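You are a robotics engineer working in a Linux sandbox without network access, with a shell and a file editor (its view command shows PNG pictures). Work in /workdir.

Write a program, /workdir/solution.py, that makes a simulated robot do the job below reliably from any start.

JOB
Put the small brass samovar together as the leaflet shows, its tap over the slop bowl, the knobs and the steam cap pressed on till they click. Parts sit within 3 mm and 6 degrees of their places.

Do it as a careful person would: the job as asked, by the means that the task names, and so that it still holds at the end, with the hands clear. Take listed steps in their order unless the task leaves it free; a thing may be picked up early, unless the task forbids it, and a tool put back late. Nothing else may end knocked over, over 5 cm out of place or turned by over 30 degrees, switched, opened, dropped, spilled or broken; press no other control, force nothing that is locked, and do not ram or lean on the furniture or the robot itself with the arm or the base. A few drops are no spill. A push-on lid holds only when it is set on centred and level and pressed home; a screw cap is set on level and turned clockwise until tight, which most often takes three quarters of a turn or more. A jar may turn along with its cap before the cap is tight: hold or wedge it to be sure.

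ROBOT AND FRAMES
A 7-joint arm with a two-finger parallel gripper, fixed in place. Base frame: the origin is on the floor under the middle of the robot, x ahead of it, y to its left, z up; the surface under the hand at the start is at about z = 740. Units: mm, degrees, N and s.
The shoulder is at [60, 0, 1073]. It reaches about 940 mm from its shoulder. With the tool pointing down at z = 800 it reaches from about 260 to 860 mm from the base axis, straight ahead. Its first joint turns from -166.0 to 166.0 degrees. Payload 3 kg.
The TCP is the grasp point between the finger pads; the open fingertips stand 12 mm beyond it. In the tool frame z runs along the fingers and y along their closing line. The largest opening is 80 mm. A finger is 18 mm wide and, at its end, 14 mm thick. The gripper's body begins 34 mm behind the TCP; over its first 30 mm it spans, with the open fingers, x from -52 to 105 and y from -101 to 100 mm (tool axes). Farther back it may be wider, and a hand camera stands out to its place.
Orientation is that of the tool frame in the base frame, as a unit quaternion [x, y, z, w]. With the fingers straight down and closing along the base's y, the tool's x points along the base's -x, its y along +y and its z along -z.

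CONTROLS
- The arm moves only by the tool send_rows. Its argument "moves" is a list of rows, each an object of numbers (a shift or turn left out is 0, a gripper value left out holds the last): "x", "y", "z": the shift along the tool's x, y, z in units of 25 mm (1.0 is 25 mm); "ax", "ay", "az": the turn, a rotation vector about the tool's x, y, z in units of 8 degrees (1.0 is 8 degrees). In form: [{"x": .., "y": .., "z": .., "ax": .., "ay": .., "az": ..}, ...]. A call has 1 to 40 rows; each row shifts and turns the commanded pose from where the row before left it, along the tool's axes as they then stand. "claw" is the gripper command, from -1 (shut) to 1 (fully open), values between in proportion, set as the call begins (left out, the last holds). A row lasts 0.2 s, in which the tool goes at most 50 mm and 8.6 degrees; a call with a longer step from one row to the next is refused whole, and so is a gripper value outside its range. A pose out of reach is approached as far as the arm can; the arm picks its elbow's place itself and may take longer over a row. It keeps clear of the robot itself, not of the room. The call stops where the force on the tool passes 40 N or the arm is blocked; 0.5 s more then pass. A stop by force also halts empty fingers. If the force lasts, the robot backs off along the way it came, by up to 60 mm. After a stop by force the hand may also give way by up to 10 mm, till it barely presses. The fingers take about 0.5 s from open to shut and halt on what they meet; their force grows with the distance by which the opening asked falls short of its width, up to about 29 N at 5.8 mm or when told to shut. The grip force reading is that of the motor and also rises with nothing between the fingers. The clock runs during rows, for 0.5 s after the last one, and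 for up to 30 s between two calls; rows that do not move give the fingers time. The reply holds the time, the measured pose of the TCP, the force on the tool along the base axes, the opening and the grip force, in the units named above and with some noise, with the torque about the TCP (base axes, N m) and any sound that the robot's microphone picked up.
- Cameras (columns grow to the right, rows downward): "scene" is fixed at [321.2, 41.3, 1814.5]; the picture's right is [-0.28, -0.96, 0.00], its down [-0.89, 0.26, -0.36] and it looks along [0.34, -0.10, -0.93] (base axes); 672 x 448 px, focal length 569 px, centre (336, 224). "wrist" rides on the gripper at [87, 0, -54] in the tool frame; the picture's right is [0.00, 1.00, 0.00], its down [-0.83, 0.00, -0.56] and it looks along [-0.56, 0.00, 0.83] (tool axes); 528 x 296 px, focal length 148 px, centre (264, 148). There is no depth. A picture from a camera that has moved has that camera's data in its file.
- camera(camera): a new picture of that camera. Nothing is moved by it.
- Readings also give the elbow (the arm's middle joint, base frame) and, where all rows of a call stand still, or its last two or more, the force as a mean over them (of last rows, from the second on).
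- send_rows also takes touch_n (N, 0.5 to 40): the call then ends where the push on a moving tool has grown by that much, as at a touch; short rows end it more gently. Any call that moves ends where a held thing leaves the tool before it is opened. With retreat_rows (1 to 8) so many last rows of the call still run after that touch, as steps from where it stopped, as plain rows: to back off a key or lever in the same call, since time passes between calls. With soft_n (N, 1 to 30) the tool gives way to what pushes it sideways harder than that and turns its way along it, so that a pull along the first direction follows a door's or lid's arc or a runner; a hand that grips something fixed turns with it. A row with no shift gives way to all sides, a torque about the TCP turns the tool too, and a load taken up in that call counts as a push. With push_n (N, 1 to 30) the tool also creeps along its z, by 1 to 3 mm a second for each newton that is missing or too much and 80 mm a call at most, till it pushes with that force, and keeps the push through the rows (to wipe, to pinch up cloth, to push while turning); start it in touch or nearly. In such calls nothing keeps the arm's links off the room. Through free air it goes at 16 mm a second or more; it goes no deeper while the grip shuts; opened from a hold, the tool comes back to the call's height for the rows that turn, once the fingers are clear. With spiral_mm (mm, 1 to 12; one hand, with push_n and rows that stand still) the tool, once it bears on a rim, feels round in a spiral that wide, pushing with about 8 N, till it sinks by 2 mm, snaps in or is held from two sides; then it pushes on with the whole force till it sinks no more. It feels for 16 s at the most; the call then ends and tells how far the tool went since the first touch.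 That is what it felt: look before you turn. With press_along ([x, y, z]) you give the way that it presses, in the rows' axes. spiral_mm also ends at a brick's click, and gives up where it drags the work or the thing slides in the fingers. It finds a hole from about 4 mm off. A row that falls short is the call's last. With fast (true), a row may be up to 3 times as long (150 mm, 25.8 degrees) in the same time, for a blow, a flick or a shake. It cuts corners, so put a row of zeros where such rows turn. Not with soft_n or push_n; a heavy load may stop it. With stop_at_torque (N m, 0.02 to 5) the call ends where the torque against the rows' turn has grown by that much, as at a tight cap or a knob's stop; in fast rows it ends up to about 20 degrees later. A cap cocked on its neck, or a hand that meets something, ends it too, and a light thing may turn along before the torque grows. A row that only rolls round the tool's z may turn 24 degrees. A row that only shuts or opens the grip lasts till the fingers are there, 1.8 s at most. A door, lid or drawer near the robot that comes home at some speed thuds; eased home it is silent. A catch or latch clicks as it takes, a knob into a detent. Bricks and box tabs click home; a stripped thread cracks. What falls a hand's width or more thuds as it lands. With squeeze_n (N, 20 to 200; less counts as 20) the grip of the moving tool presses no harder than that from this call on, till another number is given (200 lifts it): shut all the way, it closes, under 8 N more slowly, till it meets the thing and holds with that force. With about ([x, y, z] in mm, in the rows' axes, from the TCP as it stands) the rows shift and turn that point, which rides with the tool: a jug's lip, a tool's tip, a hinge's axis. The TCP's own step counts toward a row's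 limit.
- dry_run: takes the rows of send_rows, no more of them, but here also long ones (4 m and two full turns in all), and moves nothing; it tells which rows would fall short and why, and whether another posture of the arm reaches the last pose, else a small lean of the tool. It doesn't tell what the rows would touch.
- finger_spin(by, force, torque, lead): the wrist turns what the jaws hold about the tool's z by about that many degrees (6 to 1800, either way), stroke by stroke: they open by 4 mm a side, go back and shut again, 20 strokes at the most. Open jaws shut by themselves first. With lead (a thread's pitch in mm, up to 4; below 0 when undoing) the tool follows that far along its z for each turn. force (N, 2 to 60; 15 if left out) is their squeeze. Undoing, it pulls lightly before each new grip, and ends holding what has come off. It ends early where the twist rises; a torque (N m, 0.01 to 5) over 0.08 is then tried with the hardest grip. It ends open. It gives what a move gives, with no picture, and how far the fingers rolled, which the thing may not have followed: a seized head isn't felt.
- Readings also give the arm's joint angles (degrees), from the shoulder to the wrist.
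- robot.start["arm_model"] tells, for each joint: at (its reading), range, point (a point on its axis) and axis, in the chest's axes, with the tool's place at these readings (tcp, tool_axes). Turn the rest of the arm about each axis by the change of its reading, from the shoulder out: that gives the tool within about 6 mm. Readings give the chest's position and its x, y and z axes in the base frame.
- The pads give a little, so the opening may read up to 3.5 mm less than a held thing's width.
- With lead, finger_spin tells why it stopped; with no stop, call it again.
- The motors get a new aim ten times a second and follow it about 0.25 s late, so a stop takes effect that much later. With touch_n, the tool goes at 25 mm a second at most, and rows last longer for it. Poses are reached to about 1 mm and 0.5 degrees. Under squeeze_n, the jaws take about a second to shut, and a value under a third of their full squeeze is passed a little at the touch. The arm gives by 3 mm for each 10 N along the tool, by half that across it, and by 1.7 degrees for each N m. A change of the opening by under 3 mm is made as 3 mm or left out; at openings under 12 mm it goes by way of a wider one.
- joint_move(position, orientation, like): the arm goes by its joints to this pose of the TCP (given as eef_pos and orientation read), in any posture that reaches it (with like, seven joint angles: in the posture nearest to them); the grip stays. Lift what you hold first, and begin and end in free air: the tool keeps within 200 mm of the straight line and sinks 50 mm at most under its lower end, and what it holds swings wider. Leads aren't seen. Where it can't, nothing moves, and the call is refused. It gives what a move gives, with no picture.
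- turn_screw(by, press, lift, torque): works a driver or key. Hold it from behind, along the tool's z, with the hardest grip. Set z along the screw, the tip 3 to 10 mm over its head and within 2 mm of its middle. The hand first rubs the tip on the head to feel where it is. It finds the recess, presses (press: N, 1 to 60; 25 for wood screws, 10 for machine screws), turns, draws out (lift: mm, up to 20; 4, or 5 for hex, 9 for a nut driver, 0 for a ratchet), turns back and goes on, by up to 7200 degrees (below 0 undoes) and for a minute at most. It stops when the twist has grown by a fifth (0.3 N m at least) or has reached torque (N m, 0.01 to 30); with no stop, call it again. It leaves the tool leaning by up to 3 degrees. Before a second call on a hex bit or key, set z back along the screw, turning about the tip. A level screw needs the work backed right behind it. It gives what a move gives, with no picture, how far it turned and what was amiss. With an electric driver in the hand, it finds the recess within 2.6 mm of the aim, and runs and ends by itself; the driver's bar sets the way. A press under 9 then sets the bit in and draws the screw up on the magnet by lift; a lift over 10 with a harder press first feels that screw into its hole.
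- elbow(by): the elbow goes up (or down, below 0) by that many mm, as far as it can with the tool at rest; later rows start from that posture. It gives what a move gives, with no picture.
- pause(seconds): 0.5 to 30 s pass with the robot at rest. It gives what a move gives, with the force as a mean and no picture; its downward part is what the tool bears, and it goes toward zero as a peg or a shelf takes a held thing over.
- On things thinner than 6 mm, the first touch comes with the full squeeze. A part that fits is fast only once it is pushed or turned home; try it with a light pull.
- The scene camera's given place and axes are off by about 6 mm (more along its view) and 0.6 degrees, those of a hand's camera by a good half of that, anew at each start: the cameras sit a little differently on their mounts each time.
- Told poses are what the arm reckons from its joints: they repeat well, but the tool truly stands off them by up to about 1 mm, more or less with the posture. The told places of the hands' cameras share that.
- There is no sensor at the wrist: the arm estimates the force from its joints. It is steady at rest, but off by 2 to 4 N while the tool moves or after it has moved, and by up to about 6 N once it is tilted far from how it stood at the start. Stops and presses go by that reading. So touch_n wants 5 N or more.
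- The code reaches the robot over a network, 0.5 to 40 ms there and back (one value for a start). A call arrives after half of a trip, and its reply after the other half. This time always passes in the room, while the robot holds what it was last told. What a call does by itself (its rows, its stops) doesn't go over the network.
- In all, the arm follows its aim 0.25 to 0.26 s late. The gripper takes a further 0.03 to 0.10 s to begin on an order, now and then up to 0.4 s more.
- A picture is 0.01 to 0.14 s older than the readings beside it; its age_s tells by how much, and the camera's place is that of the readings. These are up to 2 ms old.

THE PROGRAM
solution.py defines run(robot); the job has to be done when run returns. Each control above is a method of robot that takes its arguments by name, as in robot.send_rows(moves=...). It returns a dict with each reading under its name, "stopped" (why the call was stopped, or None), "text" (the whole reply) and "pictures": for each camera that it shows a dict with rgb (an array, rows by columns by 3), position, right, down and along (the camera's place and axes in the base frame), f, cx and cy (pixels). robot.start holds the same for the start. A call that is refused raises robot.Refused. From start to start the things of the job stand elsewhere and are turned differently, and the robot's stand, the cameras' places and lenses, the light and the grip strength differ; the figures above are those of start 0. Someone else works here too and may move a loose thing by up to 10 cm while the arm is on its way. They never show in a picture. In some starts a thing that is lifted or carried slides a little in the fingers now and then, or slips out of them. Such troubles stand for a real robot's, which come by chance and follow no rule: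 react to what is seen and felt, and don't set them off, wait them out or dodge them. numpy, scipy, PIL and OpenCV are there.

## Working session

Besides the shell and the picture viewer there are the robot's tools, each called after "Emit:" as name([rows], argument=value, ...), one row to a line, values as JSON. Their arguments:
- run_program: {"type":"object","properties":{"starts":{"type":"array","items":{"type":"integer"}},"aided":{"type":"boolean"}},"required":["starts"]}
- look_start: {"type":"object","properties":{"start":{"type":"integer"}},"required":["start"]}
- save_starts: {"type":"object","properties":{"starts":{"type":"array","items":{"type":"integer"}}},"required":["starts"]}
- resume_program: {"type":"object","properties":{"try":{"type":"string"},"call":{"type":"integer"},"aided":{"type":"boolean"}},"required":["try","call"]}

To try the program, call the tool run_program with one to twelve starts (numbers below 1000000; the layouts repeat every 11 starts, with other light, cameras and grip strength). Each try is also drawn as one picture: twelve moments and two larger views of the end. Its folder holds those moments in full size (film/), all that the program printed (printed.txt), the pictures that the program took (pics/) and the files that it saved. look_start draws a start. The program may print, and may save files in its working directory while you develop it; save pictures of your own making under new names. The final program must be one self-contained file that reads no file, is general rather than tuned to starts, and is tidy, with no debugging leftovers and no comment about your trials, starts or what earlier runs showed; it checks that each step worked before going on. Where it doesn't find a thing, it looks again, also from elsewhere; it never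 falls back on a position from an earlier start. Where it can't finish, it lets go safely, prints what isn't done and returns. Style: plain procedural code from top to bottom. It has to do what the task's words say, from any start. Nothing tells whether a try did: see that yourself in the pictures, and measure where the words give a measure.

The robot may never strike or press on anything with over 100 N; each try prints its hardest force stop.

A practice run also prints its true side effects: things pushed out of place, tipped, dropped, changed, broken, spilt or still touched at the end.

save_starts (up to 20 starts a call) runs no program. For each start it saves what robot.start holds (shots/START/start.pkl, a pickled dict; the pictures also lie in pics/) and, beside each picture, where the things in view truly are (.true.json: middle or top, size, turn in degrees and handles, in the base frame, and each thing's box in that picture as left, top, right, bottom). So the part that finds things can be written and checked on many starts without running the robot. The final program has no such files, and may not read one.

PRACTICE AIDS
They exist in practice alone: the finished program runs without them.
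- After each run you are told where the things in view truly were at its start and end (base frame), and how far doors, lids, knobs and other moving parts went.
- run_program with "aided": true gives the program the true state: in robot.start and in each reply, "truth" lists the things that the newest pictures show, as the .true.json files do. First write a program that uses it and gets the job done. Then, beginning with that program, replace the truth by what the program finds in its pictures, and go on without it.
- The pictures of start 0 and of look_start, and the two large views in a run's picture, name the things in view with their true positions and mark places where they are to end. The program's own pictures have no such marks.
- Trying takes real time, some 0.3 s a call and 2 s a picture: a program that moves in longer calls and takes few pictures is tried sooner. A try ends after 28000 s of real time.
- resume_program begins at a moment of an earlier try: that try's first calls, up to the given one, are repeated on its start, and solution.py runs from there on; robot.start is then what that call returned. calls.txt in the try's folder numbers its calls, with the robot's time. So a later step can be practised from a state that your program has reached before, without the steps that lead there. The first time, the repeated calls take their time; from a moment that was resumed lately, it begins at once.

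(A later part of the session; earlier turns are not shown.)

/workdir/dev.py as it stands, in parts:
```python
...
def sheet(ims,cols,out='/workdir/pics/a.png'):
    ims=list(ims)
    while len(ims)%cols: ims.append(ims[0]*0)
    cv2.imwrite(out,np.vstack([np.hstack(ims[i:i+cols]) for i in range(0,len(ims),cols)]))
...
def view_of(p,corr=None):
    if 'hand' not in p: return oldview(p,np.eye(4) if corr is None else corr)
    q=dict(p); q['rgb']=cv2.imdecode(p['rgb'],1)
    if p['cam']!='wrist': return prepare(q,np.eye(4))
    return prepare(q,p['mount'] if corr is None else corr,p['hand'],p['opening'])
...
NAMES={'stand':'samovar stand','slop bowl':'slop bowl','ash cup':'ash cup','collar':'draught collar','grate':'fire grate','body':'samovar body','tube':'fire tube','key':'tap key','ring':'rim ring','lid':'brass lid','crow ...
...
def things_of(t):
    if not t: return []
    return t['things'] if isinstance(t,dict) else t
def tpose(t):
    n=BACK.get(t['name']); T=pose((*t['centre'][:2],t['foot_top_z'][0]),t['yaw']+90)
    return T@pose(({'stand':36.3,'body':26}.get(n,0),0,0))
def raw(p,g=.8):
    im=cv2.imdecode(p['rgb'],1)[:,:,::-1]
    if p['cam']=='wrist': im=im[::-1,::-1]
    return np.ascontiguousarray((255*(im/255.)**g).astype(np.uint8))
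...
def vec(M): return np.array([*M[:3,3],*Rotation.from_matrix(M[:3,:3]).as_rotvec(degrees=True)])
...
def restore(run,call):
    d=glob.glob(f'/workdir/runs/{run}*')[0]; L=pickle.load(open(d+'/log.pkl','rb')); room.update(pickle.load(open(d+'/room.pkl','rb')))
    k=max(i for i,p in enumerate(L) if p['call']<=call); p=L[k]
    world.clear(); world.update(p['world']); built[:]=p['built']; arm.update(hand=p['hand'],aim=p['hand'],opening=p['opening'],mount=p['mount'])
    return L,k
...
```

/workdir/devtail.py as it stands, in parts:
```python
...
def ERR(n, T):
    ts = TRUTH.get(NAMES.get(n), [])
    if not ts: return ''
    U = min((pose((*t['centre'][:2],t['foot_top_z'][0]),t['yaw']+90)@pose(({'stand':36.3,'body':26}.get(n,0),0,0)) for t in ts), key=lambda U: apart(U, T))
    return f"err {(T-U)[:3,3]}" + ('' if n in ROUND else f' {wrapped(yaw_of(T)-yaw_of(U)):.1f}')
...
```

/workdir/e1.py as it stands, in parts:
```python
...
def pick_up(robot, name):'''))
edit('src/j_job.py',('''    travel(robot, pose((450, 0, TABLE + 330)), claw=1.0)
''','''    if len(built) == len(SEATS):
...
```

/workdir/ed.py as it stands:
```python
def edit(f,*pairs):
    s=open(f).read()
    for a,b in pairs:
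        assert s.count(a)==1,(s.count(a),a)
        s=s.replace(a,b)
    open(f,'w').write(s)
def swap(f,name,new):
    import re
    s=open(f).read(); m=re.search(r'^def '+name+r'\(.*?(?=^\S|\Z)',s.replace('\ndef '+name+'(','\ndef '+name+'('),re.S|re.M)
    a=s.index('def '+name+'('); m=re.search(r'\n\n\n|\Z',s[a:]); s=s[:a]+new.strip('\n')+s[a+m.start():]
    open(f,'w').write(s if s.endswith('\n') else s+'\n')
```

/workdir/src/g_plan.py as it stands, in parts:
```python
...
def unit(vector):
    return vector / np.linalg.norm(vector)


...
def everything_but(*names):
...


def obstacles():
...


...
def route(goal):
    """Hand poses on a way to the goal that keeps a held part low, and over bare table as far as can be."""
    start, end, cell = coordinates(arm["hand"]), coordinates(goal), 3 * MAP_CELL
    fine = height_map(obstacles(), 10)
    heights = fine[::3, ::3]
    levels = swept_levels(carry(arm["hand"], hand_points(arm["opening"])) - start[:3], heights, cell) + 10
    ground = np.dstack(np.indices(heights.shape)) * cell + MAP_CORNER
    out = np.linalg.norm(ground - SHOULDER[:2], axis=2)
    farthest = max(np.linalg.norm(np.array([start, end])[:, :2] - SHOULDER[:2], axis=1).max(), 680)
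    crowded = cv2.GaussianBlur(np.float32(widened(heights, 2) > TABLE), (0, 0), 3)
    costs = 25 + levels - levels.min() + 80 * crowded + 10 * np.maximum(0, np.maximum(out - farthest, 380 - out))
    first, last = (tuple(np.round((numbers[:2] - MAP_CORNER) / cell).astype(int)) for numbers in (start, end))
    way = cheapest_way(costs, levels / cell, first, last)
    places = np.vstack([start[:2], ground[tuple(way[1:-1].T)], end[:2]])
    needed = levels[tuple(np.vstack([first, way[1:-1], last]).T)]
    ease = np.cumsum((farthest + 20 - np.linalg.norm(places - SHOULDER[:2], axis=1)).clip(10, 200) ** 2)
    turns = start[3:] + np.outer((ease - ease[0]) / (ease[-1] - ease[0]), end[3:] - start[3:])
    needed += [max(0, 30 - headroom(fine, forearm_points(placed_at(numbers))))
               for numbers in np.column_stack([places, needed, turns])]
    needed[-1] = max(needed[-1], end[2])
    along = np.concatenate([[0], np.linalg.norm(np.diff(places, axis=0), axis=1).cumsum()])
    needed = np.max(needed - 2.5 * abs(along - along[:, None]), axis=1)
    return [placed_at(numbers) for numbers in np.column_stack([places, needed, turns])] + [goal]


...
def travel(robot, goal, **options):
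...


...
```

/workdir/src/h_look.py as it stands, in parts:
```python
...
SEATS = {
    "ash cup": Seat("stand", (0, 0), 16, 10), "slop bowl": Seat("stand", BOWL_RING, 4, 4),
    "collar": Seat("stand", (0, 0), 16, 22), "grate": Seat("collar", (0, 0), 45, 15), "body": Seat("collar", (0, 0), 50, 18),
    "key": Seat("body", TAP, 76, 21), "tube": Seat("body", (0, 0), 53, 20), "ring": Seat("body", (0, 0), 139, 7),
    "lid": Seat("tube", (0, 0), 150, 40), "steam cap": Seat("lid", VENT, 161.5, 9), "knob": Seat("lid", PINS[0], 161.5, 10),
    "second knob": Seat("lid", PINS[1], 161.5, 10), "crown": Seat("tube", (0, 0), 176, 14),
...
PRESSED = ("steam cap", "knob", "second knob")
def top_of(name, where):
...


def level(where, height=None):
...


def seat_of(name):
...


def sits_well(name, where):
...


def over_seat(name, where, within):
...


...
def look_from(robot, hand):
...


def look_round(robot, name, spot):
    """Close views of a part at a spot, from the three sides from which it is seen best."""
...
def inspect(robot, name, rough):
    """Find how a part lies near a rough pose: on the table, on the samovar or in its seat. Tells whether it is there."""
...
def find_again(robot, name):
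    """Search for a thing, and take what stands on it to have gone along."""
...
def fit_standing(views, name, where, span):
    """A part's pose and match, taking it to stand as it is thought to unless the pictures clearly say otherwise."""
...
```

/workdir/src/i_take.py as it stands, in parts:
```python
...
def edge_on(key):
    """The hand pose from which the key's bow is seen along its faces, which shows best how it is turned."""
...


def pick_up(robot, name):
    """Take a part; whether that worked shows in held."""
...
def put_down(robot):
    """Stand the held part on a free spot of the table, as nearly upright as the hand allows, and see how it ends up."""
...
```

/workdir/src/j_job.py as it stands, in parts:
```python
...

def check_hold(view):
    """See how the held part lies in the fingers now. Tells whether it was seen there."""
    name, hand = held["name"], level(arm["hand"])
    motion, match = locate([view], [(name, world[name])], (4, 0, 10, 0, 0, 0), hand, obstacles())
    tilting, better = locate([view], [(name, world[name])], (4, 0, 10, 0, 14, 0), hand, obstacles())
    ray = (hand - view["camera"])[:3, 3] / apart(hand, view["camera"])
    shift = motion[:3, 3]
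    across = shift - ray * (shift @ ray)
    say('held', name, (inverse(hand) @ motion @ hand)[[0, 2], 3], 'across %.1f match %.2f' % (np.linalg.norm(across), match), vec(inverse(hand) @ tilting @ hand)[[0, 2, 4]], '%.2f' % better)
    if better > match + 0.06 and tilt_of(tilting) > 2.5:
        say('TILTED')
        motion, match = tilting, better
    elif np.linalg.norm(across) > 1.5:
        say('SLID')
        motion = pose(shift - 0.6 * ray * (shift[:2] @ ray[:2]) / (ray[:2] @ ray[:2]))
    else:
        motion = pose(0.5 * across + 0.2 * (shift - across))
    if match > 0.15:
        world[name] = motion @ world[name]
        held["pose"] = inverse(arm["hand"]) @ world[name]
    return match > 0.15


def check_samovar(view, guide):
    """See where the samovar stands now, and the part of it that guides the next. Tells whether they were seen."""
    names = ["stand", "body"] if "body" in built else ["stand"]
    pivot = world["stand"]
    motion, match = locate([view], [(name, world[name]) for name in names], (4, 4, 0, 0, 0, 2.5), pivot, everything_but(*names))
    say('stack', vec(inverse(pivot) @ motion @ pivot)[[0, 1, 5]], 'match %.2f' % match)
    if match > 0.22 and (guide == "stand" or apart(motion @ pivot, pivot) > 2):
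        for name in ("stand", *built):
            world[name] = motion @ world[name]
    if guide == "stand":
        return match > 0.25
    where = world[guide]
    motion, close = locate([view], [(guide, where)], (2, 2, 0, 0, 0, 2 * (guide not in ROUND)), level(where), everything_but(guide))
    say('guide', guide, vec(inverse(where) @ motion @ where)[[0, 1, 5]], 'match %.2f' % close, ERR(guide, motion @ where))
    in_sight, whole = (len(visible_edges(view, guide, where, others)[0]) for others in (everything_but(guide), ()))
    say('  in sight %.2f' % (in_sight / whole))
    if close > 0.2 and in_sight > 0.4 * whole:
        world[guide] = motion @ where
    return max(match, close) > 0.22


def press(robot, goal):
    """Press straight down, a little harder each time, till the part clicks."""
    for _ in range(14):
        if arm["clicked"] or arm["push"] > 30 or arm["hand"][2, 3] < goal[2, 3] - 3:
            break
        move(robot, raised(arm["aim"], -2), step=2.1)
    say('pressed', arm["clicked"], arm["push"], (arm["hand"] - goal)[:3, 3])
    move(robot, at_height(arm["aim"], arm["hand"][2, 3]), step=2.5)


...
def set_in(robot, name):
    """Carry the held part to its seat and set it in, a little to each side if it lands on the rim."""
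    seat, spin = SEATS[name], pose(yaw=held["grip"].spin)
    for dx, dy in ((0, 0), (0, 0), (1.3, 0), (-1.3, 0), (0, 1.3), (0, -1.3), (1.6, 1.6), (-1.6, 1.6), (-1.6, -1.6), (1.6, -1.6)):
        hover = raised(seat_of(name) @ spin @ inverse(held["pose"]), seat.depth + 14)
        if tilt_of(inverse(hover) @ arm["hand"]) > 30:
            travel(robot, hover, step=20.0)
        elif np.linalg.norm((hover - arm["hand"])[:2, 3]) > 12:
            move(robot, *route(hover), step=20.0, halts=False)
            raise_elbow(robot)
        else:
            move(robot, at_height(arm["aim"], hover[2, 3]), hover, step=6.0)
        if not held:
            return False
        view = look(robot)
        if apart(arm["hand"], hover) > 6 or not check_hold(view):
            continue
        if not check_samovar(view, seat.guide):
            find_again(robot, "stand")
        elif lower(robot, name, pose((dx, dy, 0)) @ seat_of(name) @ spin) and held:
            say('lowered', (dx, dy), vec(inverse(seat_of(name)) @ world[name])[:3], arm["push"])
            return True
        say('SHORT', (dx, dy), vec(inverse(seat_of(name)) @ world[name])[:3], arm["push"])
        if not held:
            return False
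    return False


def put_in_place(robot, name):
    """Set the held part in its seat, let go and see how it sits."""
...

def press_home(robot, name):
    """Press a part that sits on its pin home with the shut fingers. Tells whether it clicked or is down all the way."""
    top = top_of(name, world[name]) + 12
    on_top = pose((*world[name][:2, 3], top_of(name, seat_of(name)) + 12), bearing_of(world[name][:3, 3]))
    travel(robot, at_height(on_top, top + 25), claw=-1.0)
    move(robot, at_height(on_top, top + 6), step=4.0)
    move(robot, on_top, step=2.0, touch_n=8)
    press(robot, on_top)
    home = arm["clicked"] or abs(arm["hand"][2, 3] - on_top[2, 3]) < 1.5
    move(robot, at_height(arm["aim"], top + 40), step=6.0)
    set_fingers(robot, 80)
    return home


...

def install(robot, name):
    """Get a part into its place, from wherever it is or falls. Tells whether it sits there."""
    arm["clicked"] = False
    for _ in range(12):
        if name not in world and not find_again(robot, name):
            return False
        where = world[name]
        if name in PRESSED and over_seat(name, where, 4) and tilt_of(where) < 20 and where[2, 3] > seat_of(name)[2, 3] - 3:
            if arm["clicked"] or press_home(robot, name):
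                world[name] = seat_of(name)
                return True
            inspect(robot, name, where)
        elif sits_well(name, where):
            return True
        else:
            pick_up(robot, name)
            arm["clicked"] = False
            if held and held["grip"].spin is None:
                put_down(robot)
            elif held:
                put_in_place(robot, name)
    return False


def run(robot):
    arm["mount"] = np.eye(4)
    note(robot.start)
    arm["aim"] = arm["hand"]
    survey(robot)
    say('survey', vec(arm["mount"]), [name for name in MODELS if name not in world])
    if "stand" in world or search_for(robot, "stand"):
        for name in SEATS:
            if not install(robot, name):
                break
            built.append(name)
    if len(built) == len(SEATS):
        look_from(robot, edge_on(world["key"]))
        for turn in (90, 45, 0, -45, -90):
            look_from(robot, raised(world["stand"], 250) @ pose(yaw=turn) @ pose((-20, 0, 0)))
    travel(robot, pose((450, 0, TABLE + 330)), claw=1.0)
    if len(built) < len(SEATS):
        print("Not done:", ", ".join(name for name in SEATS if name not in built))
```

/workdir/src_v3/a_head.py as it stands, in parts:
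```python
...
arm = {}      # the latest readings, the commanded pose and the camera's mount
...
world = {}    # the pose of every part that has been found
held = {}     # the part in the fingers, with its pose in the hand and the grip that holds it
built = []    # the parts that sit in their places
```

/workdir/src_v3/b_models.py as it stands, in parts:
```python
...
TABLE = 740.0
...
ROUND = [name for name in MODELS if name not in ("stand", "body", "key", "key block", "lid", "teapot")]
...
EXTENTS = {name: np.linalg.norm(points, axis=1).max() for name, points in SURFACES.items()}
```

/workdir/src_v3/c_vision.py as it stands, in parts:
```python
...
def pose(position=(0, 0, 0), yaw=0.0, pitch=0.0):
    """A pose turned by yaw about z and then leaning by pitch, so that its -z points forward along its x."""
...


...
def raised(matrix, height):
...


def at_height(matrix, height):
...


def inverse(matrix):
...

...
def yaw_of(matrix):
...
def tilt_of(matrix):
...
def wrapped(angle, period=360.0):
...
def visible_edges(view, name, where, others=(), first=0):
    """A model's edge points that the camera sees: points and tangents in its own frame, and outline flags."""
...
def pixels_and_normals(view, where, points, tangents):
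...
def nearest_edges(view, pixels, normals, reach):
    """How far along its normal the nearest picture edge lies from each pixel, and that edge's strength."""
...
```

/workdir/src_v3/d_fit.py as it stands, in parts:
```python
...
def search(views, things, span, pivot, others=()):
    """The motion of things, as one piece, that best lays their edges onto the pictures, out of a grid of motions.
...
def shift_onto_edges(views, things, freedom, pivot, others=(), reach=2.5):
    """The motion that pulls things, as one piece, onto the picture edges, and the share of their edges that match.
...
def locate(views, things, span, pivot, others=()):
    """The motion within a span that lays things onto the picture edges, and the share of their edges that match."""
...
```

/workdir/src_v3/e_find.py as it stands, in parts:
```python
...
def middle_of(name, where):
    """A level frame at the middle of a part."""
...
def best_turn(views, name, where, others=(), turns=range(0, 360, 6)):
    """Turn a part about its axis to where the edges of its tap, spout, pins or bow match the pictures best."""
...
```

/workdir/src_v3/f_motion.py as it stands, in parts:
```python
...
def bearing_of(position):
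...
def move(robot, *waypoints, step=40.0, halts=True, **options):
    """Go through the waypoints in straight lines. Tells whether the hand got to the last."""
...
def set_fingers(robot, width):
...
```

```bash
cd /workdir && cat > t32.py <<'E'
import re,glob,numpy as np,collections
np.set_printoptions(precision=2,suppress=True)
E=collections.defaultdict(list)
for d in sorted(glob.glob('runs/02[69]_*')):
    for l in open(d+'/trace.txt'):
        m=re.search(r"\] (gripped|guide|sight|placed) ([a-z ]+?) [\[\d].*err \[([^\]]*)\]( [-\d.]+)?",l)
        if m:
            e=[float(x) for x in m.group(3).split()]
            if np.hypot(*e[:2])<3 and abs(e[2])<3: E[m.group(1),m.group(2)].append(e[:2]+[float(m.group(4) or 0)])
for k,v in sorted(E.items(),key=lambda kv:kv[0][::-1]):
    v=np.array(v); print(k,len(v),v.mean(0),v.std(0))
E
python3 t32.py
```

```text
('gripped', 'ash cup') 12 [-0.02  0.04  0.  ] [0.73 0.39 0.  ]
('placed', 'ash cup') 12 [-0.21  0.3   0.  ] [0.55 0.55 0.  ]
('sight', 'ash cup') 24 [-0.1   0.31  0.  ] [0.41 0.45 0.  ]
('gripped', 'body') 12 [-0.36  0.16  0.04] [0.43 0.63 0.34]
('guide', 'body') 38 [-0.47  0.33 -0.13] [0.56 0.6  0.42]
('placed', 'body') 12 [-0.57  0.33 -0.09] [0.39 0.7  0.31]
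('sight', 'body') 25 [-0.34  0.28  0.21] [0.35 0.69 0.26]
('gripped', 'china lid') 11 [-0.08  0.33  0.  ] [0.94 0.68 0.  ]
('placed', 'china lid') 10 [0.75 0.27 0.  ] [0.55 0.41 0.  ]
('sight', 'china lid') 22 [-0.22  0.4   0.  ] [0.74 0.6  0.  ]
('gripped', 'collar') 12 [-0.27  0.1   0.  ] [0.46 0.44 0.  ]
('guide', 'collar') 23 [-0.04  0.16  0.  ] [0.85 0.68 0.  ]
('placed', 'collar') 12 [-0.1   0.16  0.  ] [0.44 0.61 0.  ]
('sight', 'collar') 25 [-0.33  0.39  0.  ] [0.6  0.46 0.  ]
('gripped', 'crown') 11 [-0.15  0.37  0.  ] [0.73 0.56 0.  ]
('guide', 'crown') 12 [0.33 0.01 0.  ] [0.64 0.68 0.  ]
('placed', 'crown') 10 [0.03 0.12 0.  ] [0.52 0.59 0.  ]
('sight', 'crown') 22 [-0.15  0.09  0.  ] [0.63 0.57 0.  ]
('gripped', 'grate') 12 [-0.12  0.32  0.  ] [0.72 0.53 0.  ]
('placed', 'grate') 12 [0.33 0.05 0.  ] [0.78 0.67 0.  ]
('sight', 'grate') 24 [-0.03  0.2   0.  ] [0.52 0.55 0.  ]
('gripped', 'key') 12 [  0.09   0.07 -45.18] [  0.68   0.58 147.87]
('placed', 'key') 12 [ -0.23   0.05 -15.23] [  0.65   0.51 153.81]
('sight', 'key') 36 [  0.04   0.01 -25.62] [  0.68   0.53 157.66]
('gripped', 'knob') 19 [0.06 0.02 0.  ] [0.82 0.45 0.  ]
('placed', 'knob') 11 [-0.22  0.15  0.  ] [0.58 1.01 0.  ]
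('sight', 'knob') 38 [0.13 0.12 0.  ] [0.75 0.6  0.  ]
('gripped', 'lid') 11 [ 0.02  0.32 -0.09] [1.   0.9  0.65]
('guide', 'lid') 115 [-0.04 -0.04 -3.84] [0.52 0.88 3.71]
('placed', 'lid') 11 [ 0.05  0.25 -0.47] [0.7  0.69 0.88]
('sight', 'lid') 27 [ 0.2   0.23 -0.35] [0.78 0.64 0.74]
('gripped', 'ring') 12 [0.28 0.19 0.  ] [0.63 0.77 0.  ]
('placed', 'ring') 11 [0.12 0.32 0.  ] [0.77 0.59 0.  ]
('sight', 'ring') 43 [ 0.53 -0.11  0.  ] [0.66 0.76 0.  ]
('gripped', 'second knob') 11 [0.42 0.06 0.  ] [0.84 0.56 0.  ]
('placed', 'second knob') 11 [-0.2   0.71  0.  ] [0.66 0.9  0.  ]
('sight', 'second knob') 22 [ 0.25 -0.02  0.  ] [0.69 0.54 0.  ]
('gripped', 'sieve') 11 [0.05 0.23 0.  ] [0.65 0.66 0.  ]
('guide', 'sieve') 12 [-0.06  0.32  0.  ] [0.67 0.5  0.  ]
('placed', 'sieve') 11 [-0.07  0.61  0.  ] [0.61 0.63 0.  ]
('sight', 'sieve') 22 [0.08 0.25 0.  ] [0.69 0.44 0.  ]
('gripped', 'slop bowl') 12 [0.12 0.14 0.  ] [0.77 0.49 0.  ]
('placed', 'slop bowl') 12 [0.14 0.23 0.  ] [0.63 0.52 0.  ]
('sight', 'slop bowl') 24 [-0.15  0.06  0.  ] [0.48 0.65 0.  ]
('gripped', 'steam cap') 5 [0.3  0.34 0.  ] [0.84 0.36 0.  ]
('placed', 'steam cap') 3 [-1.07 -0.3   0.  ] [1.9  0.33 0.  ]
('sight', 'steam cap') 10 [0.03 0.08 0.  ] [0.57 0.49 0.  ]
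('gripped', 'teapot') 11 [-0.3   0.35  0.08] [0.67 0.99 0.43]
('guide', 'teapot') 11 [-0.43 -0.39  0.67] [0.4  0.84 0.32]
('placed', 'teapot') 11 [-0.29 -0.18  0.65] [0.44 0.64 0.23]
('sight', 'teapot') 22 [-0.02  0.33  0.  ] [0.62 0.84 0.66]
('gripped', 'tube') 12 [0.39 0.56 0.  ] [0.61 0.69 0.  ]
('guide', 'tube') 22 [ 0.55 -0.02  0.  ] [1.13 0.82 0.  ]
('placed', 'tube') 12 [0.43 0.06 0.  ] [0.64 0.64 0.  ]
('sight', 'tube') 23 [0.21 0.47 0.  ] [0.66 0.61 0.  ]
```

```bash
cd /workdir && for d in runs/02[3-9]_*; do grep -B1 -E "TILTED|SLID" $d/trace.txt | grep -v '^--' | paste - - | sed -E "s/ +/ /g; s/\[ /[/g; s/^/${d#runs/} /; s/\t\[[0-9]+\]//"; done | grep -v "029_start15 \[[3-9]..\]\|029_start15 \[1...\]" | awk '{print}' | sort -k4,5 | cut -c1-130
```

```text
026_start2 [333] held china lid [0.9 -0.5] across 0.1 match 0.25 [-0.5 -1.1 -7.8] 0.32 TILTED
026_start6 [334] held china lid [0.6 -1.2] across 0.7 match 0.22 [-2.9 0.5 -13.7] 0.33 TILTED
025_start3 [183] held collar [-1.4 2.1] across 1.7 match 0.41 [-0. 2. 5.9] 0.43 SLID
026_start7 [65] held collar [0.8 1.3] across 1.6 match 0.28 [0.9 1.2 -0.1] 0.28 SLID
026_start3 [116] held key [-0. -0.2] across 0.2 match 0.25 [-1.9 0.8 -2.6] 0.31 TILTED
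029_start10 [111] held key [0.2 -2.3] across 1.8 match 0.34 [-0. -2.2 -0.8] 0.35 SLID
025_start3 [260] held knob [-1.3 5.7] across 1.0 match 0.38 [-0.5 6.4 6.2] 0.47 TILTED
029_start16 [357] held knob [-1.4 0.9] across 0.1 match 0.47 [-2.5 1.5 -2.7] 0.54 TILTED
029_start15 [192] held lid [1.7 -4.6] across 4.2 match 0.44 [1.6 -4.6 0. ] 0.44 SLID
026_start5 [251] held second knob [0.5 -0.1] across 0.2 match 0.42 [-1. 1. -2.6] 0.50 TILTED
029_start16 [394] held second knob [-0.9 0.5] across 0.0 match 0.46 [-1.5 0.7 -2.5] 0.53 TILTED
029_start3 [269] held second knob [0.6 -0.2] across 0.2 match 0.42 [0.2 -0.2 -3.3] 0.50 TILTED
025_start3 [130] held sieve [-0.1 1.2] across 0.2 match 0.30 [0.9 1.8 3.4] 0.39 TILTED
023_start0 [305] held sieve [2.3 -3.3] across 1.6 match 0.24 [1.9 -2.4 2. ] 0.37 SLID
026_start2 [314] held sieve [3.1 -8.5] across 5.4 match 0.26 [3. -8.1 2.1] 0.38 SLID
029_start3 [333] held sieve [3.7 -4.3] across 1.6 match 0.26 [2.2 -3.1 2. ] 0.38 SLID
023_start0 [322] held sieve [4.2 -3.5] across 1.1 match 0.27 [3.1 -1.6 -4. ] 0.39 TILTED
026_start7 [40] held slop bowl [-5.4 -9.5] across 10.9 match 0.19 [-4.3 -10.6 4.5] 0.27 TILTED
026_start7 [46] held slop bowl [-3.4 0.9] across 0.9 match 0.28 [-2.6 -1.6 -5.2] 0.41 TILTED
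025_start3 [52] held steam cap [-0.4 -0.3] across 0.5 match 0.34 [-0. 0.1 8.4] 0.67 TILTED
026_start5 [185] held steam cap [0. -0.1] across 0.1 match 0.45 [0.7 -0.7 -3.2] 0.67 TILTED
026_start7 [196] held steam cap [-0.6 -0.3] across 0.6 match 0.35 [1. -1.1 -4.4] 0.47 TILTED
029_start15 [210] held steam cap [2.3 -2.1] across 0.7 match 0.50 [1.9 -1.7 -3.1] 0.64 TILTED
029_start15 [276] held steam cap [-1.9 -10. ] across 9.6 match 0.24 [-2.6 -10.2 -10.3] 0.25 SLID
025_start5 [371] held teapot [2.7 1.9] across 1.3 match 0.34 [1.7 5.6 5.9] 0.45 TILTED
026_start3 [134] held tube [-0.6 -2. ] across 2.0 match 0.40 [0.5 -2.1 1.5] 0.41 SLID
025_start5 [55] held tube [-2. -1.] across 1.7 match 0.21 [-1.6 -1.1 -0.4] 0.26 SLID
029_start10 [129] held tube [2.5 -10.4] across 9.5 match 0.24 [1.7 -10.1 1.3] 0.26 SLID
025_start2 [174] held tube [3.9 0.8] across 1.9 match 0.40 [3.7 0.6 -2.4] 0.39 SLID
```

```bash
cd /workdir && cat > t33.py <<'E'
from dev import *
def turn_scores(views, name, where, others, turns, first):
    out=[]
    for turned in turns:
        score=0
        for view in views:
            points, tangents, _ = visible_edges(view, name, turned, others, first=first)
            if len(points):
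                pixels, normals = pixels_and_normals(view, turned, points, tangents)
                shift, strength = nearest_edges(view, pixels, normals, 2.0)
                score += (np.sqrt(np.minimum(strength, 0.25)) * np.exp(-(shift / 1.5) ** 2) - 0.12).sum()
        out.append(score)
    return np.array(out)
R=[]
for d in sorted(glob.glob('runs/029_*'))+sorted(glob.glob('runs/026_start[1267]')):
    L,k=restore(d[5:],0); line=[]; n=0
    for i,p in enumerate(L[:-1]):
        if 'lid' not in p['built'] or 'crown' in p['built'] or not re.search('set_in$|put_in_place$',p['tag']): continue
        tl=[t for t in things_of(p['truth']) if t['name']=='brass lid']
        if not tl: continue
        n+=1
        if n>8 and n%6: continue
        T=tpose(tl[0]); v=view_of(p); world.clear(); world.update(p['world']); built[:]=p['built']
        on=[m for m in PRESSED if m in built]
        where=world['lid']; old=wrapped(yaw_of(L[i+1]['world']['lid'])-yaw_of(T))
        oth=everything_but('lid',*on)
        motion,match=locate([v],[('lid',where)],(3,3,0,0,0,0),level(where),oth+[(m,world[m]) for m in on]); where=motion@where
        turns=np.arange(-14,14.1,1)
        rel={m:pose((*SEATS[m].offset,11.5)) for m in on}
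        s1=np.array([turn_scores([v],'lid',where,oth+[(m,where@pose(yaw=t)@rel[m]) for m in on],[where@pose(yaw=t)],1)[0] for t in turns])
        s2=s1+sum(turn_scores([v],m,where,oth+[('lid',where)],[where@pose(yaw=t)@rel[m] for t in turns],0) for m in on)
        e=[wrapped(yaw_of(where)+turns[np.argmax(s)]-yaw_of(T)) for s in (s1,s2)]
        W=where@pose(yaw=turns[np.argmax(s2)])
        mo,ma=shift_onto_edges([v],[('lid',W)]+[(m,W@rel[m]) for m in on],(1,1,0,0,0,3),level(W),oth)
        e.append(wrapped(yaw_of(mo@W)-yaw_of(T)))
        R.append((p['tag'].endswith('set_in'),len(on),old,*e)); line.append(f"{p['tag'][-2:]}{len(on)} {old:.1f}/{e[0]:.0f}/{e[1]:.0f}/{e[2]:.1f}")
    print(d[5:],' | '.join(line))
R=np.array(R)
for a in (1,0):
  for n in range(4):
    m=(R[:,0]==a)&(R[:,1]==n)
    if m.any(): print(a,n,m.sum(),np.median(R[m,2:],0),np.sqrt((R[m,2:]**2).mean(0)))
E
time python3 t33.py
```

```text
Traceback (most recent call last):
  File "/workdir/t33.py", line 16, in <module>
    L,k=restore(d[5:],0); line=[]; n=0
        ~~~~~~~^^^^^^^^^
  File "/workdir/dev.py", line 57, in restore
    k=max(i for i,p in enumerate(L) if p['call']<=call); p=L[k]
ValueError: max() iterable argument is empty

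real	0m0.833s
user	0m0.665s
sys	0m0.159s
```

```bash
cd /workdir && sed -i 's/restore(d\[5:\],0)/restore(d[5:],50)/' t33.py && time python3 t33.py
```

```text
029_start10 in0 -0.2/0/0/-0.2 | ce0 -0.2/-0/-0/-0.2 | in1 0.1/-0/-0/-0.2 | ce1 1.1/-1/0/-0.3 | in2 0.4/1/1/1.2 | ce2 -0.6/-9/0/0.4 | in3 -0.6/-15/-1/-0.6 | ce3 -0.6/-15/-1/-0.8
029_start15 in0 -0.7/-0/-0/-0.2 | in0 -0.2/0/0/-0.2 | ce0 -0.2/1/1/-0.1 | in0 0.6/1/1/0.5 | ce0 1.6/-0/-0/-0.4 | in0 -7.4/1/1/0.7 | in0 -6.7/1/1/0.4 | ce0 -6.7/0/0/-0.1 | in1 -7.2/-2/-2/-1.4 | in1 -7.2/-2/-2/-1.7 | in1 -7.2/-0/-0/0.1 | in1 -8.3/-1/-1/-0.1 | in1 -8.0/-1/0/-0.1 | in1 -8.0/-0/-0/0.5 | in1 -8.3/-1/-0/-0.2 | in1 -8.4/-1/-1/-0.9 | in1 -5.8/0/-1/0.2 | in1 -3.5/1/1/0.5
029_start16 in0 0.1/1/1/0.1 | ce0 0.1/-1/-1/0.2 | in1 -0.9/2/2/1.8 | in1 0.8/1/1/1.2 | in1 -0.4/2/2/1.4 | in1 -0.3/1/1/0.5 | ce1 -0.3/-9/1/0.9 | in2 -0.3/-0/-0/-0.5
029_start3 in0 -1.1/-2/-2/-1.0 | ce0 -1.1/-1/-1/-0.4 | in1 -1.2/-0/-1/-1.0 | in1 -1.4/-0/-1/-1.2 | in1 -1.5/-1/-1/-1.4 | in1 -0.6/1/-0/-0.2 | ce1 -1.6/0/-1/-0.9 | in2 -0.3/-1/-1/-0.6
029_start8 in0 -0.6/1/1/-0.3 | ce0 -1.6/-1/-1/-0.8 | in1 -1.9/0/-1/0.2 | in1 -0.8/-1/-1/-0.5 | in1 -0.6/-1/-1/-0.6 | in1 0.0/0/-1/-0.1 | ce1 0.0/-2/0/-0.1 | in2 -1.3/-1/0/-0.6
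029_start9 in0 0.2/0/0/0.1 | ce0 0.2/-1/-1/-1.4 | in1 0.3/0/-1/-0.9 | ce1 1.3/-1/0/0.5 | in2 1.4/0/0/0.0 | in2 0.4/-1/0/0.0 | in2 0.7/0/0/-0.2 | in2 0.9/-0/-0/-0.2
026_start1 in0 0.3/-0/-0/0.3 | ce0 0.3/0/0/-0.0 | in1 0.2/-1/-1/-0.8 | ce1 0.2/7/3/3.0 | in2 -0.6/-1/-1/-1.1 | in2 0.3/0/0/0.2 | ce2 -0.7/-8/0/0.2 | in3 -0.7/-15/-1/-0.6
026_start2 in0 -0.9/-1/-1/-1.0 | ce0 1.1/0/0/-0.4 | in1 -0.4/0/0/0.3 | ce1 -0.4/-2/-0/0.2 | in2 -0.5/-0/1/0.2 | ce2 -0.5/-8/0/-0.3 | in3 -0.5/-15/0/-0.3 | ce3 -0.5/-15/-1/-0.5
026_start6 in0 -0.6/-1/-1/-0.6 | ce0 0.4/-1/-1/-0.9 | in1 0.2/-3/-1/-0.7 | in1 0.1/0/-1/-1.2 | in1 1.9/0/-1/-1.0 | in1 0.5/1/-0/-1.1 | in1 0.4/0/-1/-0.6 | ce1 -0.6/-2/-1/-0.9 | ce3 -0.1/-14/4/3.9
026_start7 in0 -0.7/-1/-1/-0.8 | ce0 2.3/-2/-2/-1.3 | in1 0.2/0/0/0.0 | ce1 0.2/8/2/2.4 | in2 -0.3/1/1/1.4 | ce2 -0.3/-7/1/1.0 | in3 -0.3/-14/-0/-0.2 | ce3 -0.3/-14/-0/0.2
1 0 14 [-0.56  0.16  0.16 -0.2 ] [2.73 0.71 0.71 0.54]
1 1 32 [-0.68  0.01 -0.55 -0.21] [4.17 1.03 0.96 0.87]
1 2 12 [ 0.03 -0.29  0.36 -0.1 ] [0.72 0.7  0.65 0.7 ]
1 3 4 [ -0.56 -14.56  -0.45  -0.46] [ 0.54 14.52  0.53  0.48]
0 0 12 [ 0.15 -0.49 -0.49 -0.4 ] [2.2  0.78 0.78 0.69]
0 1 9 [ 0.04 -0.87  0.13  0.21] [0.83 4.92 1.36 1.4 ]
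0 2 4 [-0.56 -7.59  0.44  0.29] [0.54 7.78 0.5  0.57]
0 3 4 [ -0.41 -14.41  -0.41  -0.18] [ 0.42 14.37  2.02  2.03]
real	0m28.852s
user	0m28.288s
sys	0m0.417s
```

```bash
cd /workdir && cat > t34.py <<'E'
from dev import *
L,k=restore('029_start8',9999)
sheet([cv2.resize(raw(p),None,fx=1.3,fy=1.3,interpolation=cv2.INTER_CUBIC) for p in L[-6:]],2)
E
python3 t34.py
```

```text
(no output)
```

View /workdir/pics/a.png

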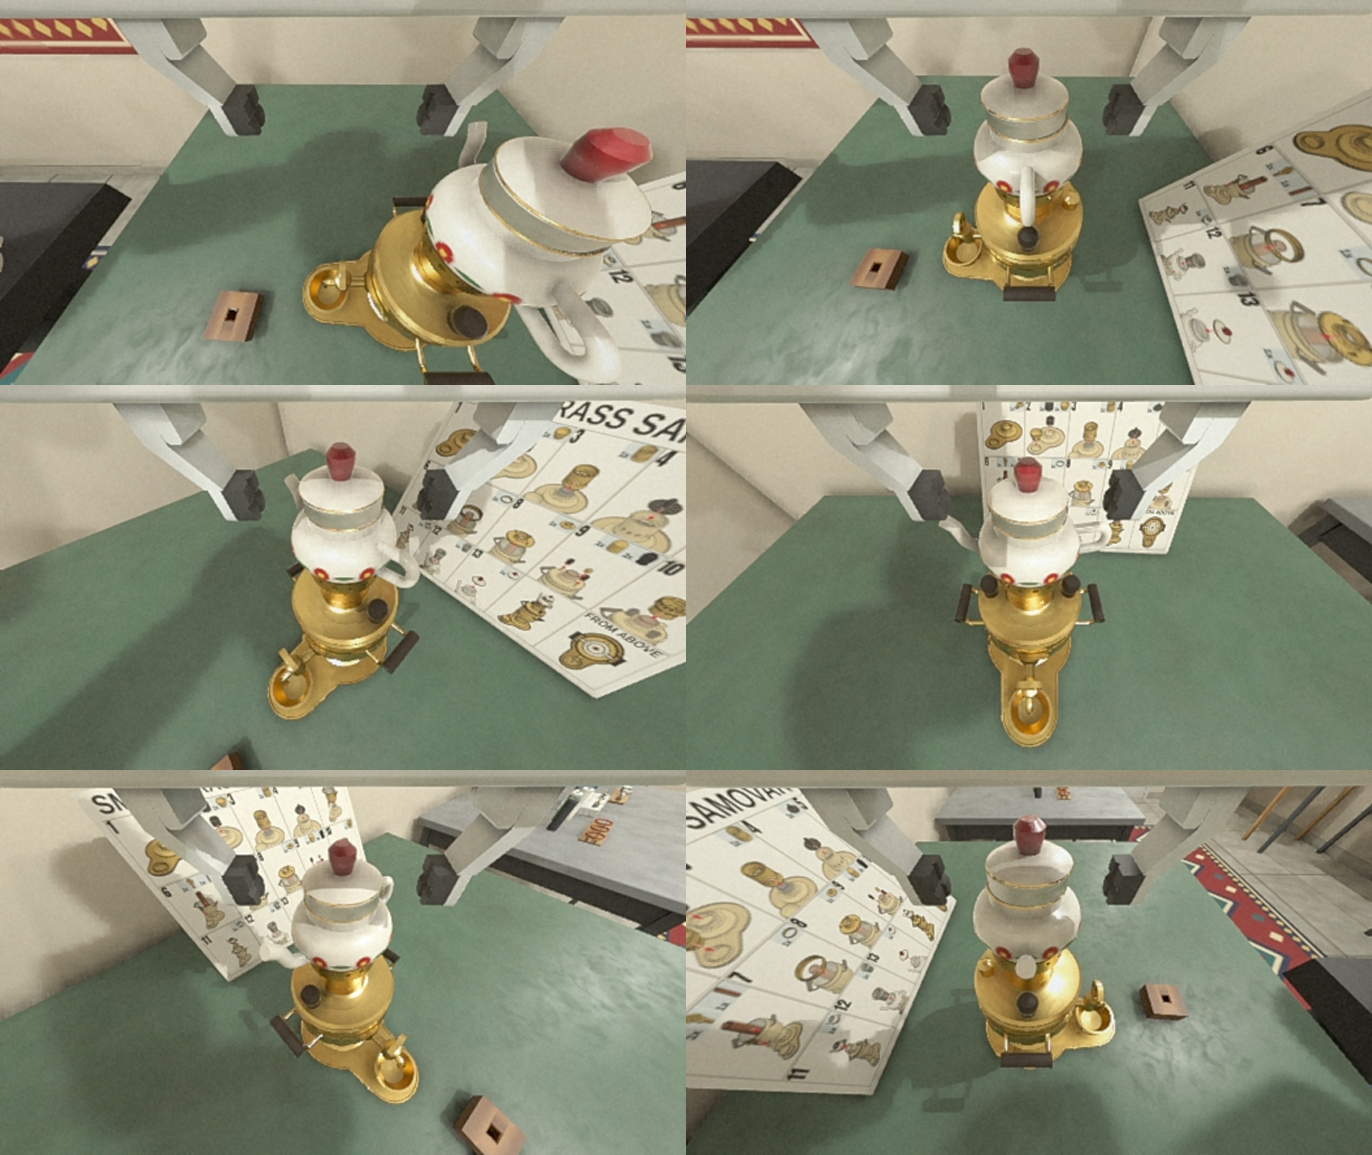

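```bash
cd /workdir && cat > t35.py <<'E'
from dev import *
say=lambda *a:None
import dev; dev.say=say
for r in (3,8,9,10,16):
    L,k=restore(f'029_start{r}',9999); V=[view_of(L[i]) for i in (-5,-3,-1)]; out=[]
    TT={t['name']:t for t in things_of(L[-3]['truth'])}
    for n in ['stand','slop bowl','body','key','ring','lid','steam cap','knob','second knob','crown','teapot','sieve','china lid']:
        w=world[n]
        if n in ('key','teapot','body'): w=best_turn(V,n,w,everything_but(n),range(-40,41,2))
        w,m=fit_standing(V,n,w,3)
        o=vec(inverse(seat_of(n))@w) if n!='stand' else vec(inverse(world[n])@w)
        t=TT.get(NAMES.get(n)); ye=''
        if t and n not in ROUND: ye='/%.1f'%wrapped(yaw_of(w)-yaw_of(tpose(t)),180)
        bad=locate(V,[(n,raised(w,9)@pose((7,7,0)))],(3,3,0,0,0,0),level(w),everything_but(n))[1]
        out.append(f"{n[:5]} {m:.2f}({bad:.2f}) {np.hypot(*o[:2]):.1f}"+(f" z{o[2]:.0f}" if abs(o[2])>.5 else '')+(f" y{wrapped(o[5],180):.1f}{ye}" if n not in ROUND else ''))
    print(r,' | '.join(out))
E
time python3 t35.py
```

```text
3 stand 0.26(0.17) 1.1 y0.2/-0.1 | slop  0.36(0.24) 0.1 | body 0.28(0.17) 0.3 y-0.6/-0.8 | key 0.28(0.15) 1.8 y-0.8/-0.8 | ring 0.23(0.14) 0.4 | lid 0.32(0.14) 0.6 y1.9/0.7 | steam 0.23(0.06) 2.0 | knob 0.34(0.11) 2.3 | secon 0.33(0.03) 1.2 | crown 0.26(0.16) 1.9 | teapo 0.17(0.08) 1.5 y0.5/-0.7 | sieve 0.29(0.08) 1.4 | china 0.28(0.08) 0.6
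8 stand 0.41(0.21) 0.7 y0.0/0.1 | slop  0.50(0.28) 1.4 | body 0.43(0.19) 0.9 y-0.8/-0.7 | key 0.38(0.13) 0.4 y2.6/2.8 | ring 0.41(0.17) 0.6 | lid 0.37(0.14) 0.6 y-1.4/-1.3 | steam 0.30(0.11) 1.2 | knob 0.51(0.18) 1.9 | secon 0.51(0.10) 0.2 | crown 0.31(0.18) 0.6 | teapo 0.28(0.09) 0.5 y-0.1/-0.0 | sieve 0.31(0.08) 0.9 | china 0.26(0.09) 0.3
9 stand 0.31(0.19) 1.0 y0.1/0.4 | slop  0.45(0.24) 0.8 | body 0.37(0.19) 1.0 y-0.4/-0.2 | key 0.31(0.17) 0.9 y-0.9/0.2 | ring 0.32(0.16) 0.9 | lid 0.37(0.14) 2.0 y-0.3/1.9 | steam 0.23(0.05) 1.1 | knob 0.45(0.13) 0.8 | secon 0.37(0.16) 1.7 | crown 0.32(0.21) 1.2 | teapo 0.21(0.11) 1.3 y0.3/0.6 | sieve 0.33(0.10) 1.6 | china 0.31(0.10) 1.8
10 stand 0.40(0.19) 0.4 y0.4/0.0 | slop  0.45(0.29) 0.7 z3 | body 0.40(0.20) 2.0 y-0.4/0.3 | key 0.34(0.19) 0.9 y-0.1/0.2 | ring 0.47(0.15) 0.5 z4 | lid 0.38(0.16) 1.9 y-1.2/-0.6 | steam 0.28(0.10) 1.7 | knob 0.47(0.18) 0.7 | secon 0.45(0.13) 0.7 | crown 0.32(0.19) 0.9 | teapo 0.20(0.10) 1.3 y13.1/13.7 | sieve 0.35(0.12) 1.7 | china 0.35(0.11) 0.5
16 stand 0.39(0.26) 1.0 y-0.4/-0.6 | slop  0.55(0.27) 0.6 | body 0.38(0.25) 0.3 y-0.6/0.2 | key 0.46(0.20) 0.9 y-0.5/0.3 | ring 0.45(0.17) 0.8 | lid 0.37(0.17) 1.0 y-1.1/0.7 | steam 0.40(0.12) 1.5 | knob 0.60(0.17) 0.9 | secon 0.60(0.14) 1.6 | crown 0.38(0.20) 0.5 | teapo 0.28(0.11) 1.5 y-0.2/-0.5 | sieve 0.44(0.13) 1.3 | china 0.37(0.12) 0.4
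real	0m21.095s
user	0m21.031s
sys	0m0.197s
```

```bash
cd /workdir && cp -r src src_v4 && cat > e2.py <<'E'
from ed import *
edit('src/g_plan.py',("heights, cell) + 10\n","heights, cell) + 24\n"))
swap('src/e_find.py','best_turn','''
def best_turn(views, name, where, others=(), turns=range(0, 360, 6), riders=()):
    """Turn a part about its axis to where the edges of its tap, spout, pins or bow match the pictures best,
    and those of the riders, which are given with their poses on the part."""
    scores = []
    for turn in turns:
        turned, score = where @ pose(yaw=turn), 0.0
        things = [(name, turned), *((rider, turned @ place) for rider, place in riders)]
        for view, (k, thing) in product(views, enumerate(things)):
            points, tangents, _ = visible_edges(view, *thing, [*things[:k], *things[k + 1:], *others], first=int(k == 0))
            if len(points):
                pixels, normals = pixels_and_normals(view, thing[1], points, tangents)
                shift, strength = nearest_edges(view, pixels, normals, 2.0)
                score += (np.sqrt(np.minimum(strength, 0.25)) * np.exp(-(shift / 1.5) ** 2) - 0.12).sum()
        scores.append(score)
    return where @ pose(yaw=turns[int(np.argmax(scores))])
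''')
swap('src/j_job.py','check_hold','''
def check_hold(view):
    """See how the held part lies in the fingers now. Tells whether it was seen there.
    One picture says little about distance, so a part that has slid is taken to have gone mostly along the fingers."""
    name, hand = held["name"], arm["hand"]
    motion, match = locate([view], [(name, world[name])], (4, 0, 13, 0, 0, 0), hand, obstacles())
    tilting, better = locate([view], [(name, world[name])], (4, 0, 13, 0, 14, 0), hand, obstacles())
    say('held', name, (inverse(hand) @ motion @ hand)[[0, 2], 3], 'match %.2f' % match, vec(inverse(hand) @ tilting @ hand)[[0, 2, 4]], '%.2f' % better)
    if better > max(match + 0.06, 0.38) and tilt_of(tilting) > 3 + 60 / EXTENTS[name]:
        say('TILTED')
        motion, match = tilting, better
    shift, ray = (motion @ hand - hand)[:3, 3], unit((hand - view["camera"])[:3, 3])
    across = shift - ray * (shift @ ray)
    if np.linalg.norm(across) > 1.5:
        say('SLID')
        likely = shift - 0.8 * ray * (shift @ hand[:3, 0]) / (ray @ hand[:3, 0])
    else:
        likely = 0.5 * across + 0.1 * (shift - across)
    if match > 0.15:
        world[name] = pose(likely - shift) @ motion @ world[name]
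        held["pose"] = inverse(hand) @ world[name]
    return match > 0.15


def follow_lid(views):
    """See how the lid is turned now, by its pins and the parts that are pressed onto them."""
    riders = [(name, pose((*SEATS[name].offset, SEATS[name].height - SEATS["lid"].height))) for name in PRESSED if name in built]
    others = everything_but("lid", *dict(riders))
    where = best_turn(views, "lid", world["lid"], others, range(-14, 15), riders)
    things = [("lid", where), *((name, where @ place) for name, place in riders)]
    motion, match = shift_onto_edges(views, things, (1, 1, 0, 0, 0, 3), level(where), others)
    say('lid', vec(inverse(world["lid"]) @ motion @ where)[[0, 1, 5]], 'match %.2f' % match, ERR("lid", motion @ where))
    if match > 0.2:
        world.update((name, motion @ place) for name, place in things)
''')
edit('src/j_job.py',
("""    if close > 0.2 and in_sight > 0.4 * whole:
        world[guide] = motion @ where
""","""    if close > 0.2 and in_sight > 0.4 * whole:
        world[guide] = motion @ where
        if guide == "lid":
            follow_lid([view])
"""),
("(2, 2, 0, 0, 0, 2 * (guide not in ROUND))","(3, 3, 0, 0, 0, 2 * (guide not in ROUND))"),
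('''till the part clicks."""
    for _ in range(14):
        if arm["clicked"] or arm["push"] > 30 or arm["hand"][2, 3] < goal[2, 3] - 3:
''','''till the part clicks; but only lightly while it may be on a rim."""
    for _ in range(14):
        short = arm["hand"][2, 3] - goal[2, 3]
        if arm["clicked"] or arm["push"] > (30 if short < 4.5 else 10) or short < -3:
'''),
("""            press(robot, goal)
            return True
        return False
""","""            press(robot, goal)
        return arm["clicked"] or arm["hand"][2, 3] < goal[2, 3] + 3
"""),
("(0, 0), (1.3, 0), (-1.3, 0), (0, 1.3)","(0, 0), (-1.3, 0), (1.3, 0), (0, 1.3)"),
)
swap('src/j_job.py','press_home','''
def press_home(robot, name):
    """Press a part that sits on its pin home with the shut fingers. Tells whether it clicked."""
    top = top_of(name, world[name]) + 12
    on_top = pose((*world[name][:2, 3], top_of(name, seat_of(name)) + 12), bearing_of(world[name][:3, 3]))
    travel(robot, at_height(on_top, top + 25), claw=-1.0)
    move(robot, at_height(on_top, top + 6), step=4.0)
    move(robot, on_top, step=2.0, touch_n=8)
    press(robot, on_top)
    move(robot, at_height(arm["aim"], top + 40), step=6.0)
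    set_fingers(robot, 80)
    return arm["clicked"]
''')
swap('src/j_job.py','install','''
def install(robot, name):
    """Get a part into its place, from wherever it is or falls. Tells whether it sits there.
    A push fit that has come to lie on the samovar goes back to the table first, where its stance is plain to see."""
    arm["clicked"] = False
    for _ in range(12):
        if name not in world and not find_again(robot, name):
            return False
        if name in PRESSED:
            on_pin = over_seat(name, world[name], 3) and tilt_of(world[name]) < 20 and top_of(name, world[name]) > TABLE + 160
            if arm["clicked"] or on_pin and press_home(robot, name):
                world[name] = seat_of(name)
                return True
            if on_pin and not inspect(robot, name, world[name]):
                continue
        elif sits_well(name, world[name]):
            return True
        astray = name in PRESSED and top_of(name, world[name]) > TABLE + 50
        pick_up(robot, name)
        if held and (astray or held["grip"].spin is None):
            put_down(robot)
        elif held:
            put_in_place(robot, name)
    return False


def still_seated(robot, name):
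    """Look round a part that was set in its seat earlier. Tells whether it still sits there."""
    views = look_round(robot, name, middle_of(name, world[name])[:3, 3])
    if name == "key":
        views.append(look_from(robot, edge_on(world[name])))
    if name == "lid":
        follow_lid(views)
    where = world[name]
    if name in ("key", "teapot"):
        where = best_turn(views, name, where, everything_but(name), range(-60, 61, 2))
    where, match = fit_standing(views, name, where, 2)
    say('REVIEW', name, vec(inverse(seat_of(name)) @ where), 'match %.2f' % match, sits_well(name, where), ERR(name, where))
    return True
''')
s=open('src/j_job.py').read()
a=s.index("            built.append(name)\n"); b=s.index("    travel(robot, pose((450")
s=s[:a]+'''            built.append(name)
            for other in {"second knob": ("slop bowl", "key", "lid"), "china lid": ("china lid", "teapot", "key")}.get(name, ()):
                still_seated(robot, other)
'''+s[b:]
open('src/j_job.py','w').write(s)
E
python3 e2.py && ./mk.sh && echo ok
```

```text
ok
```

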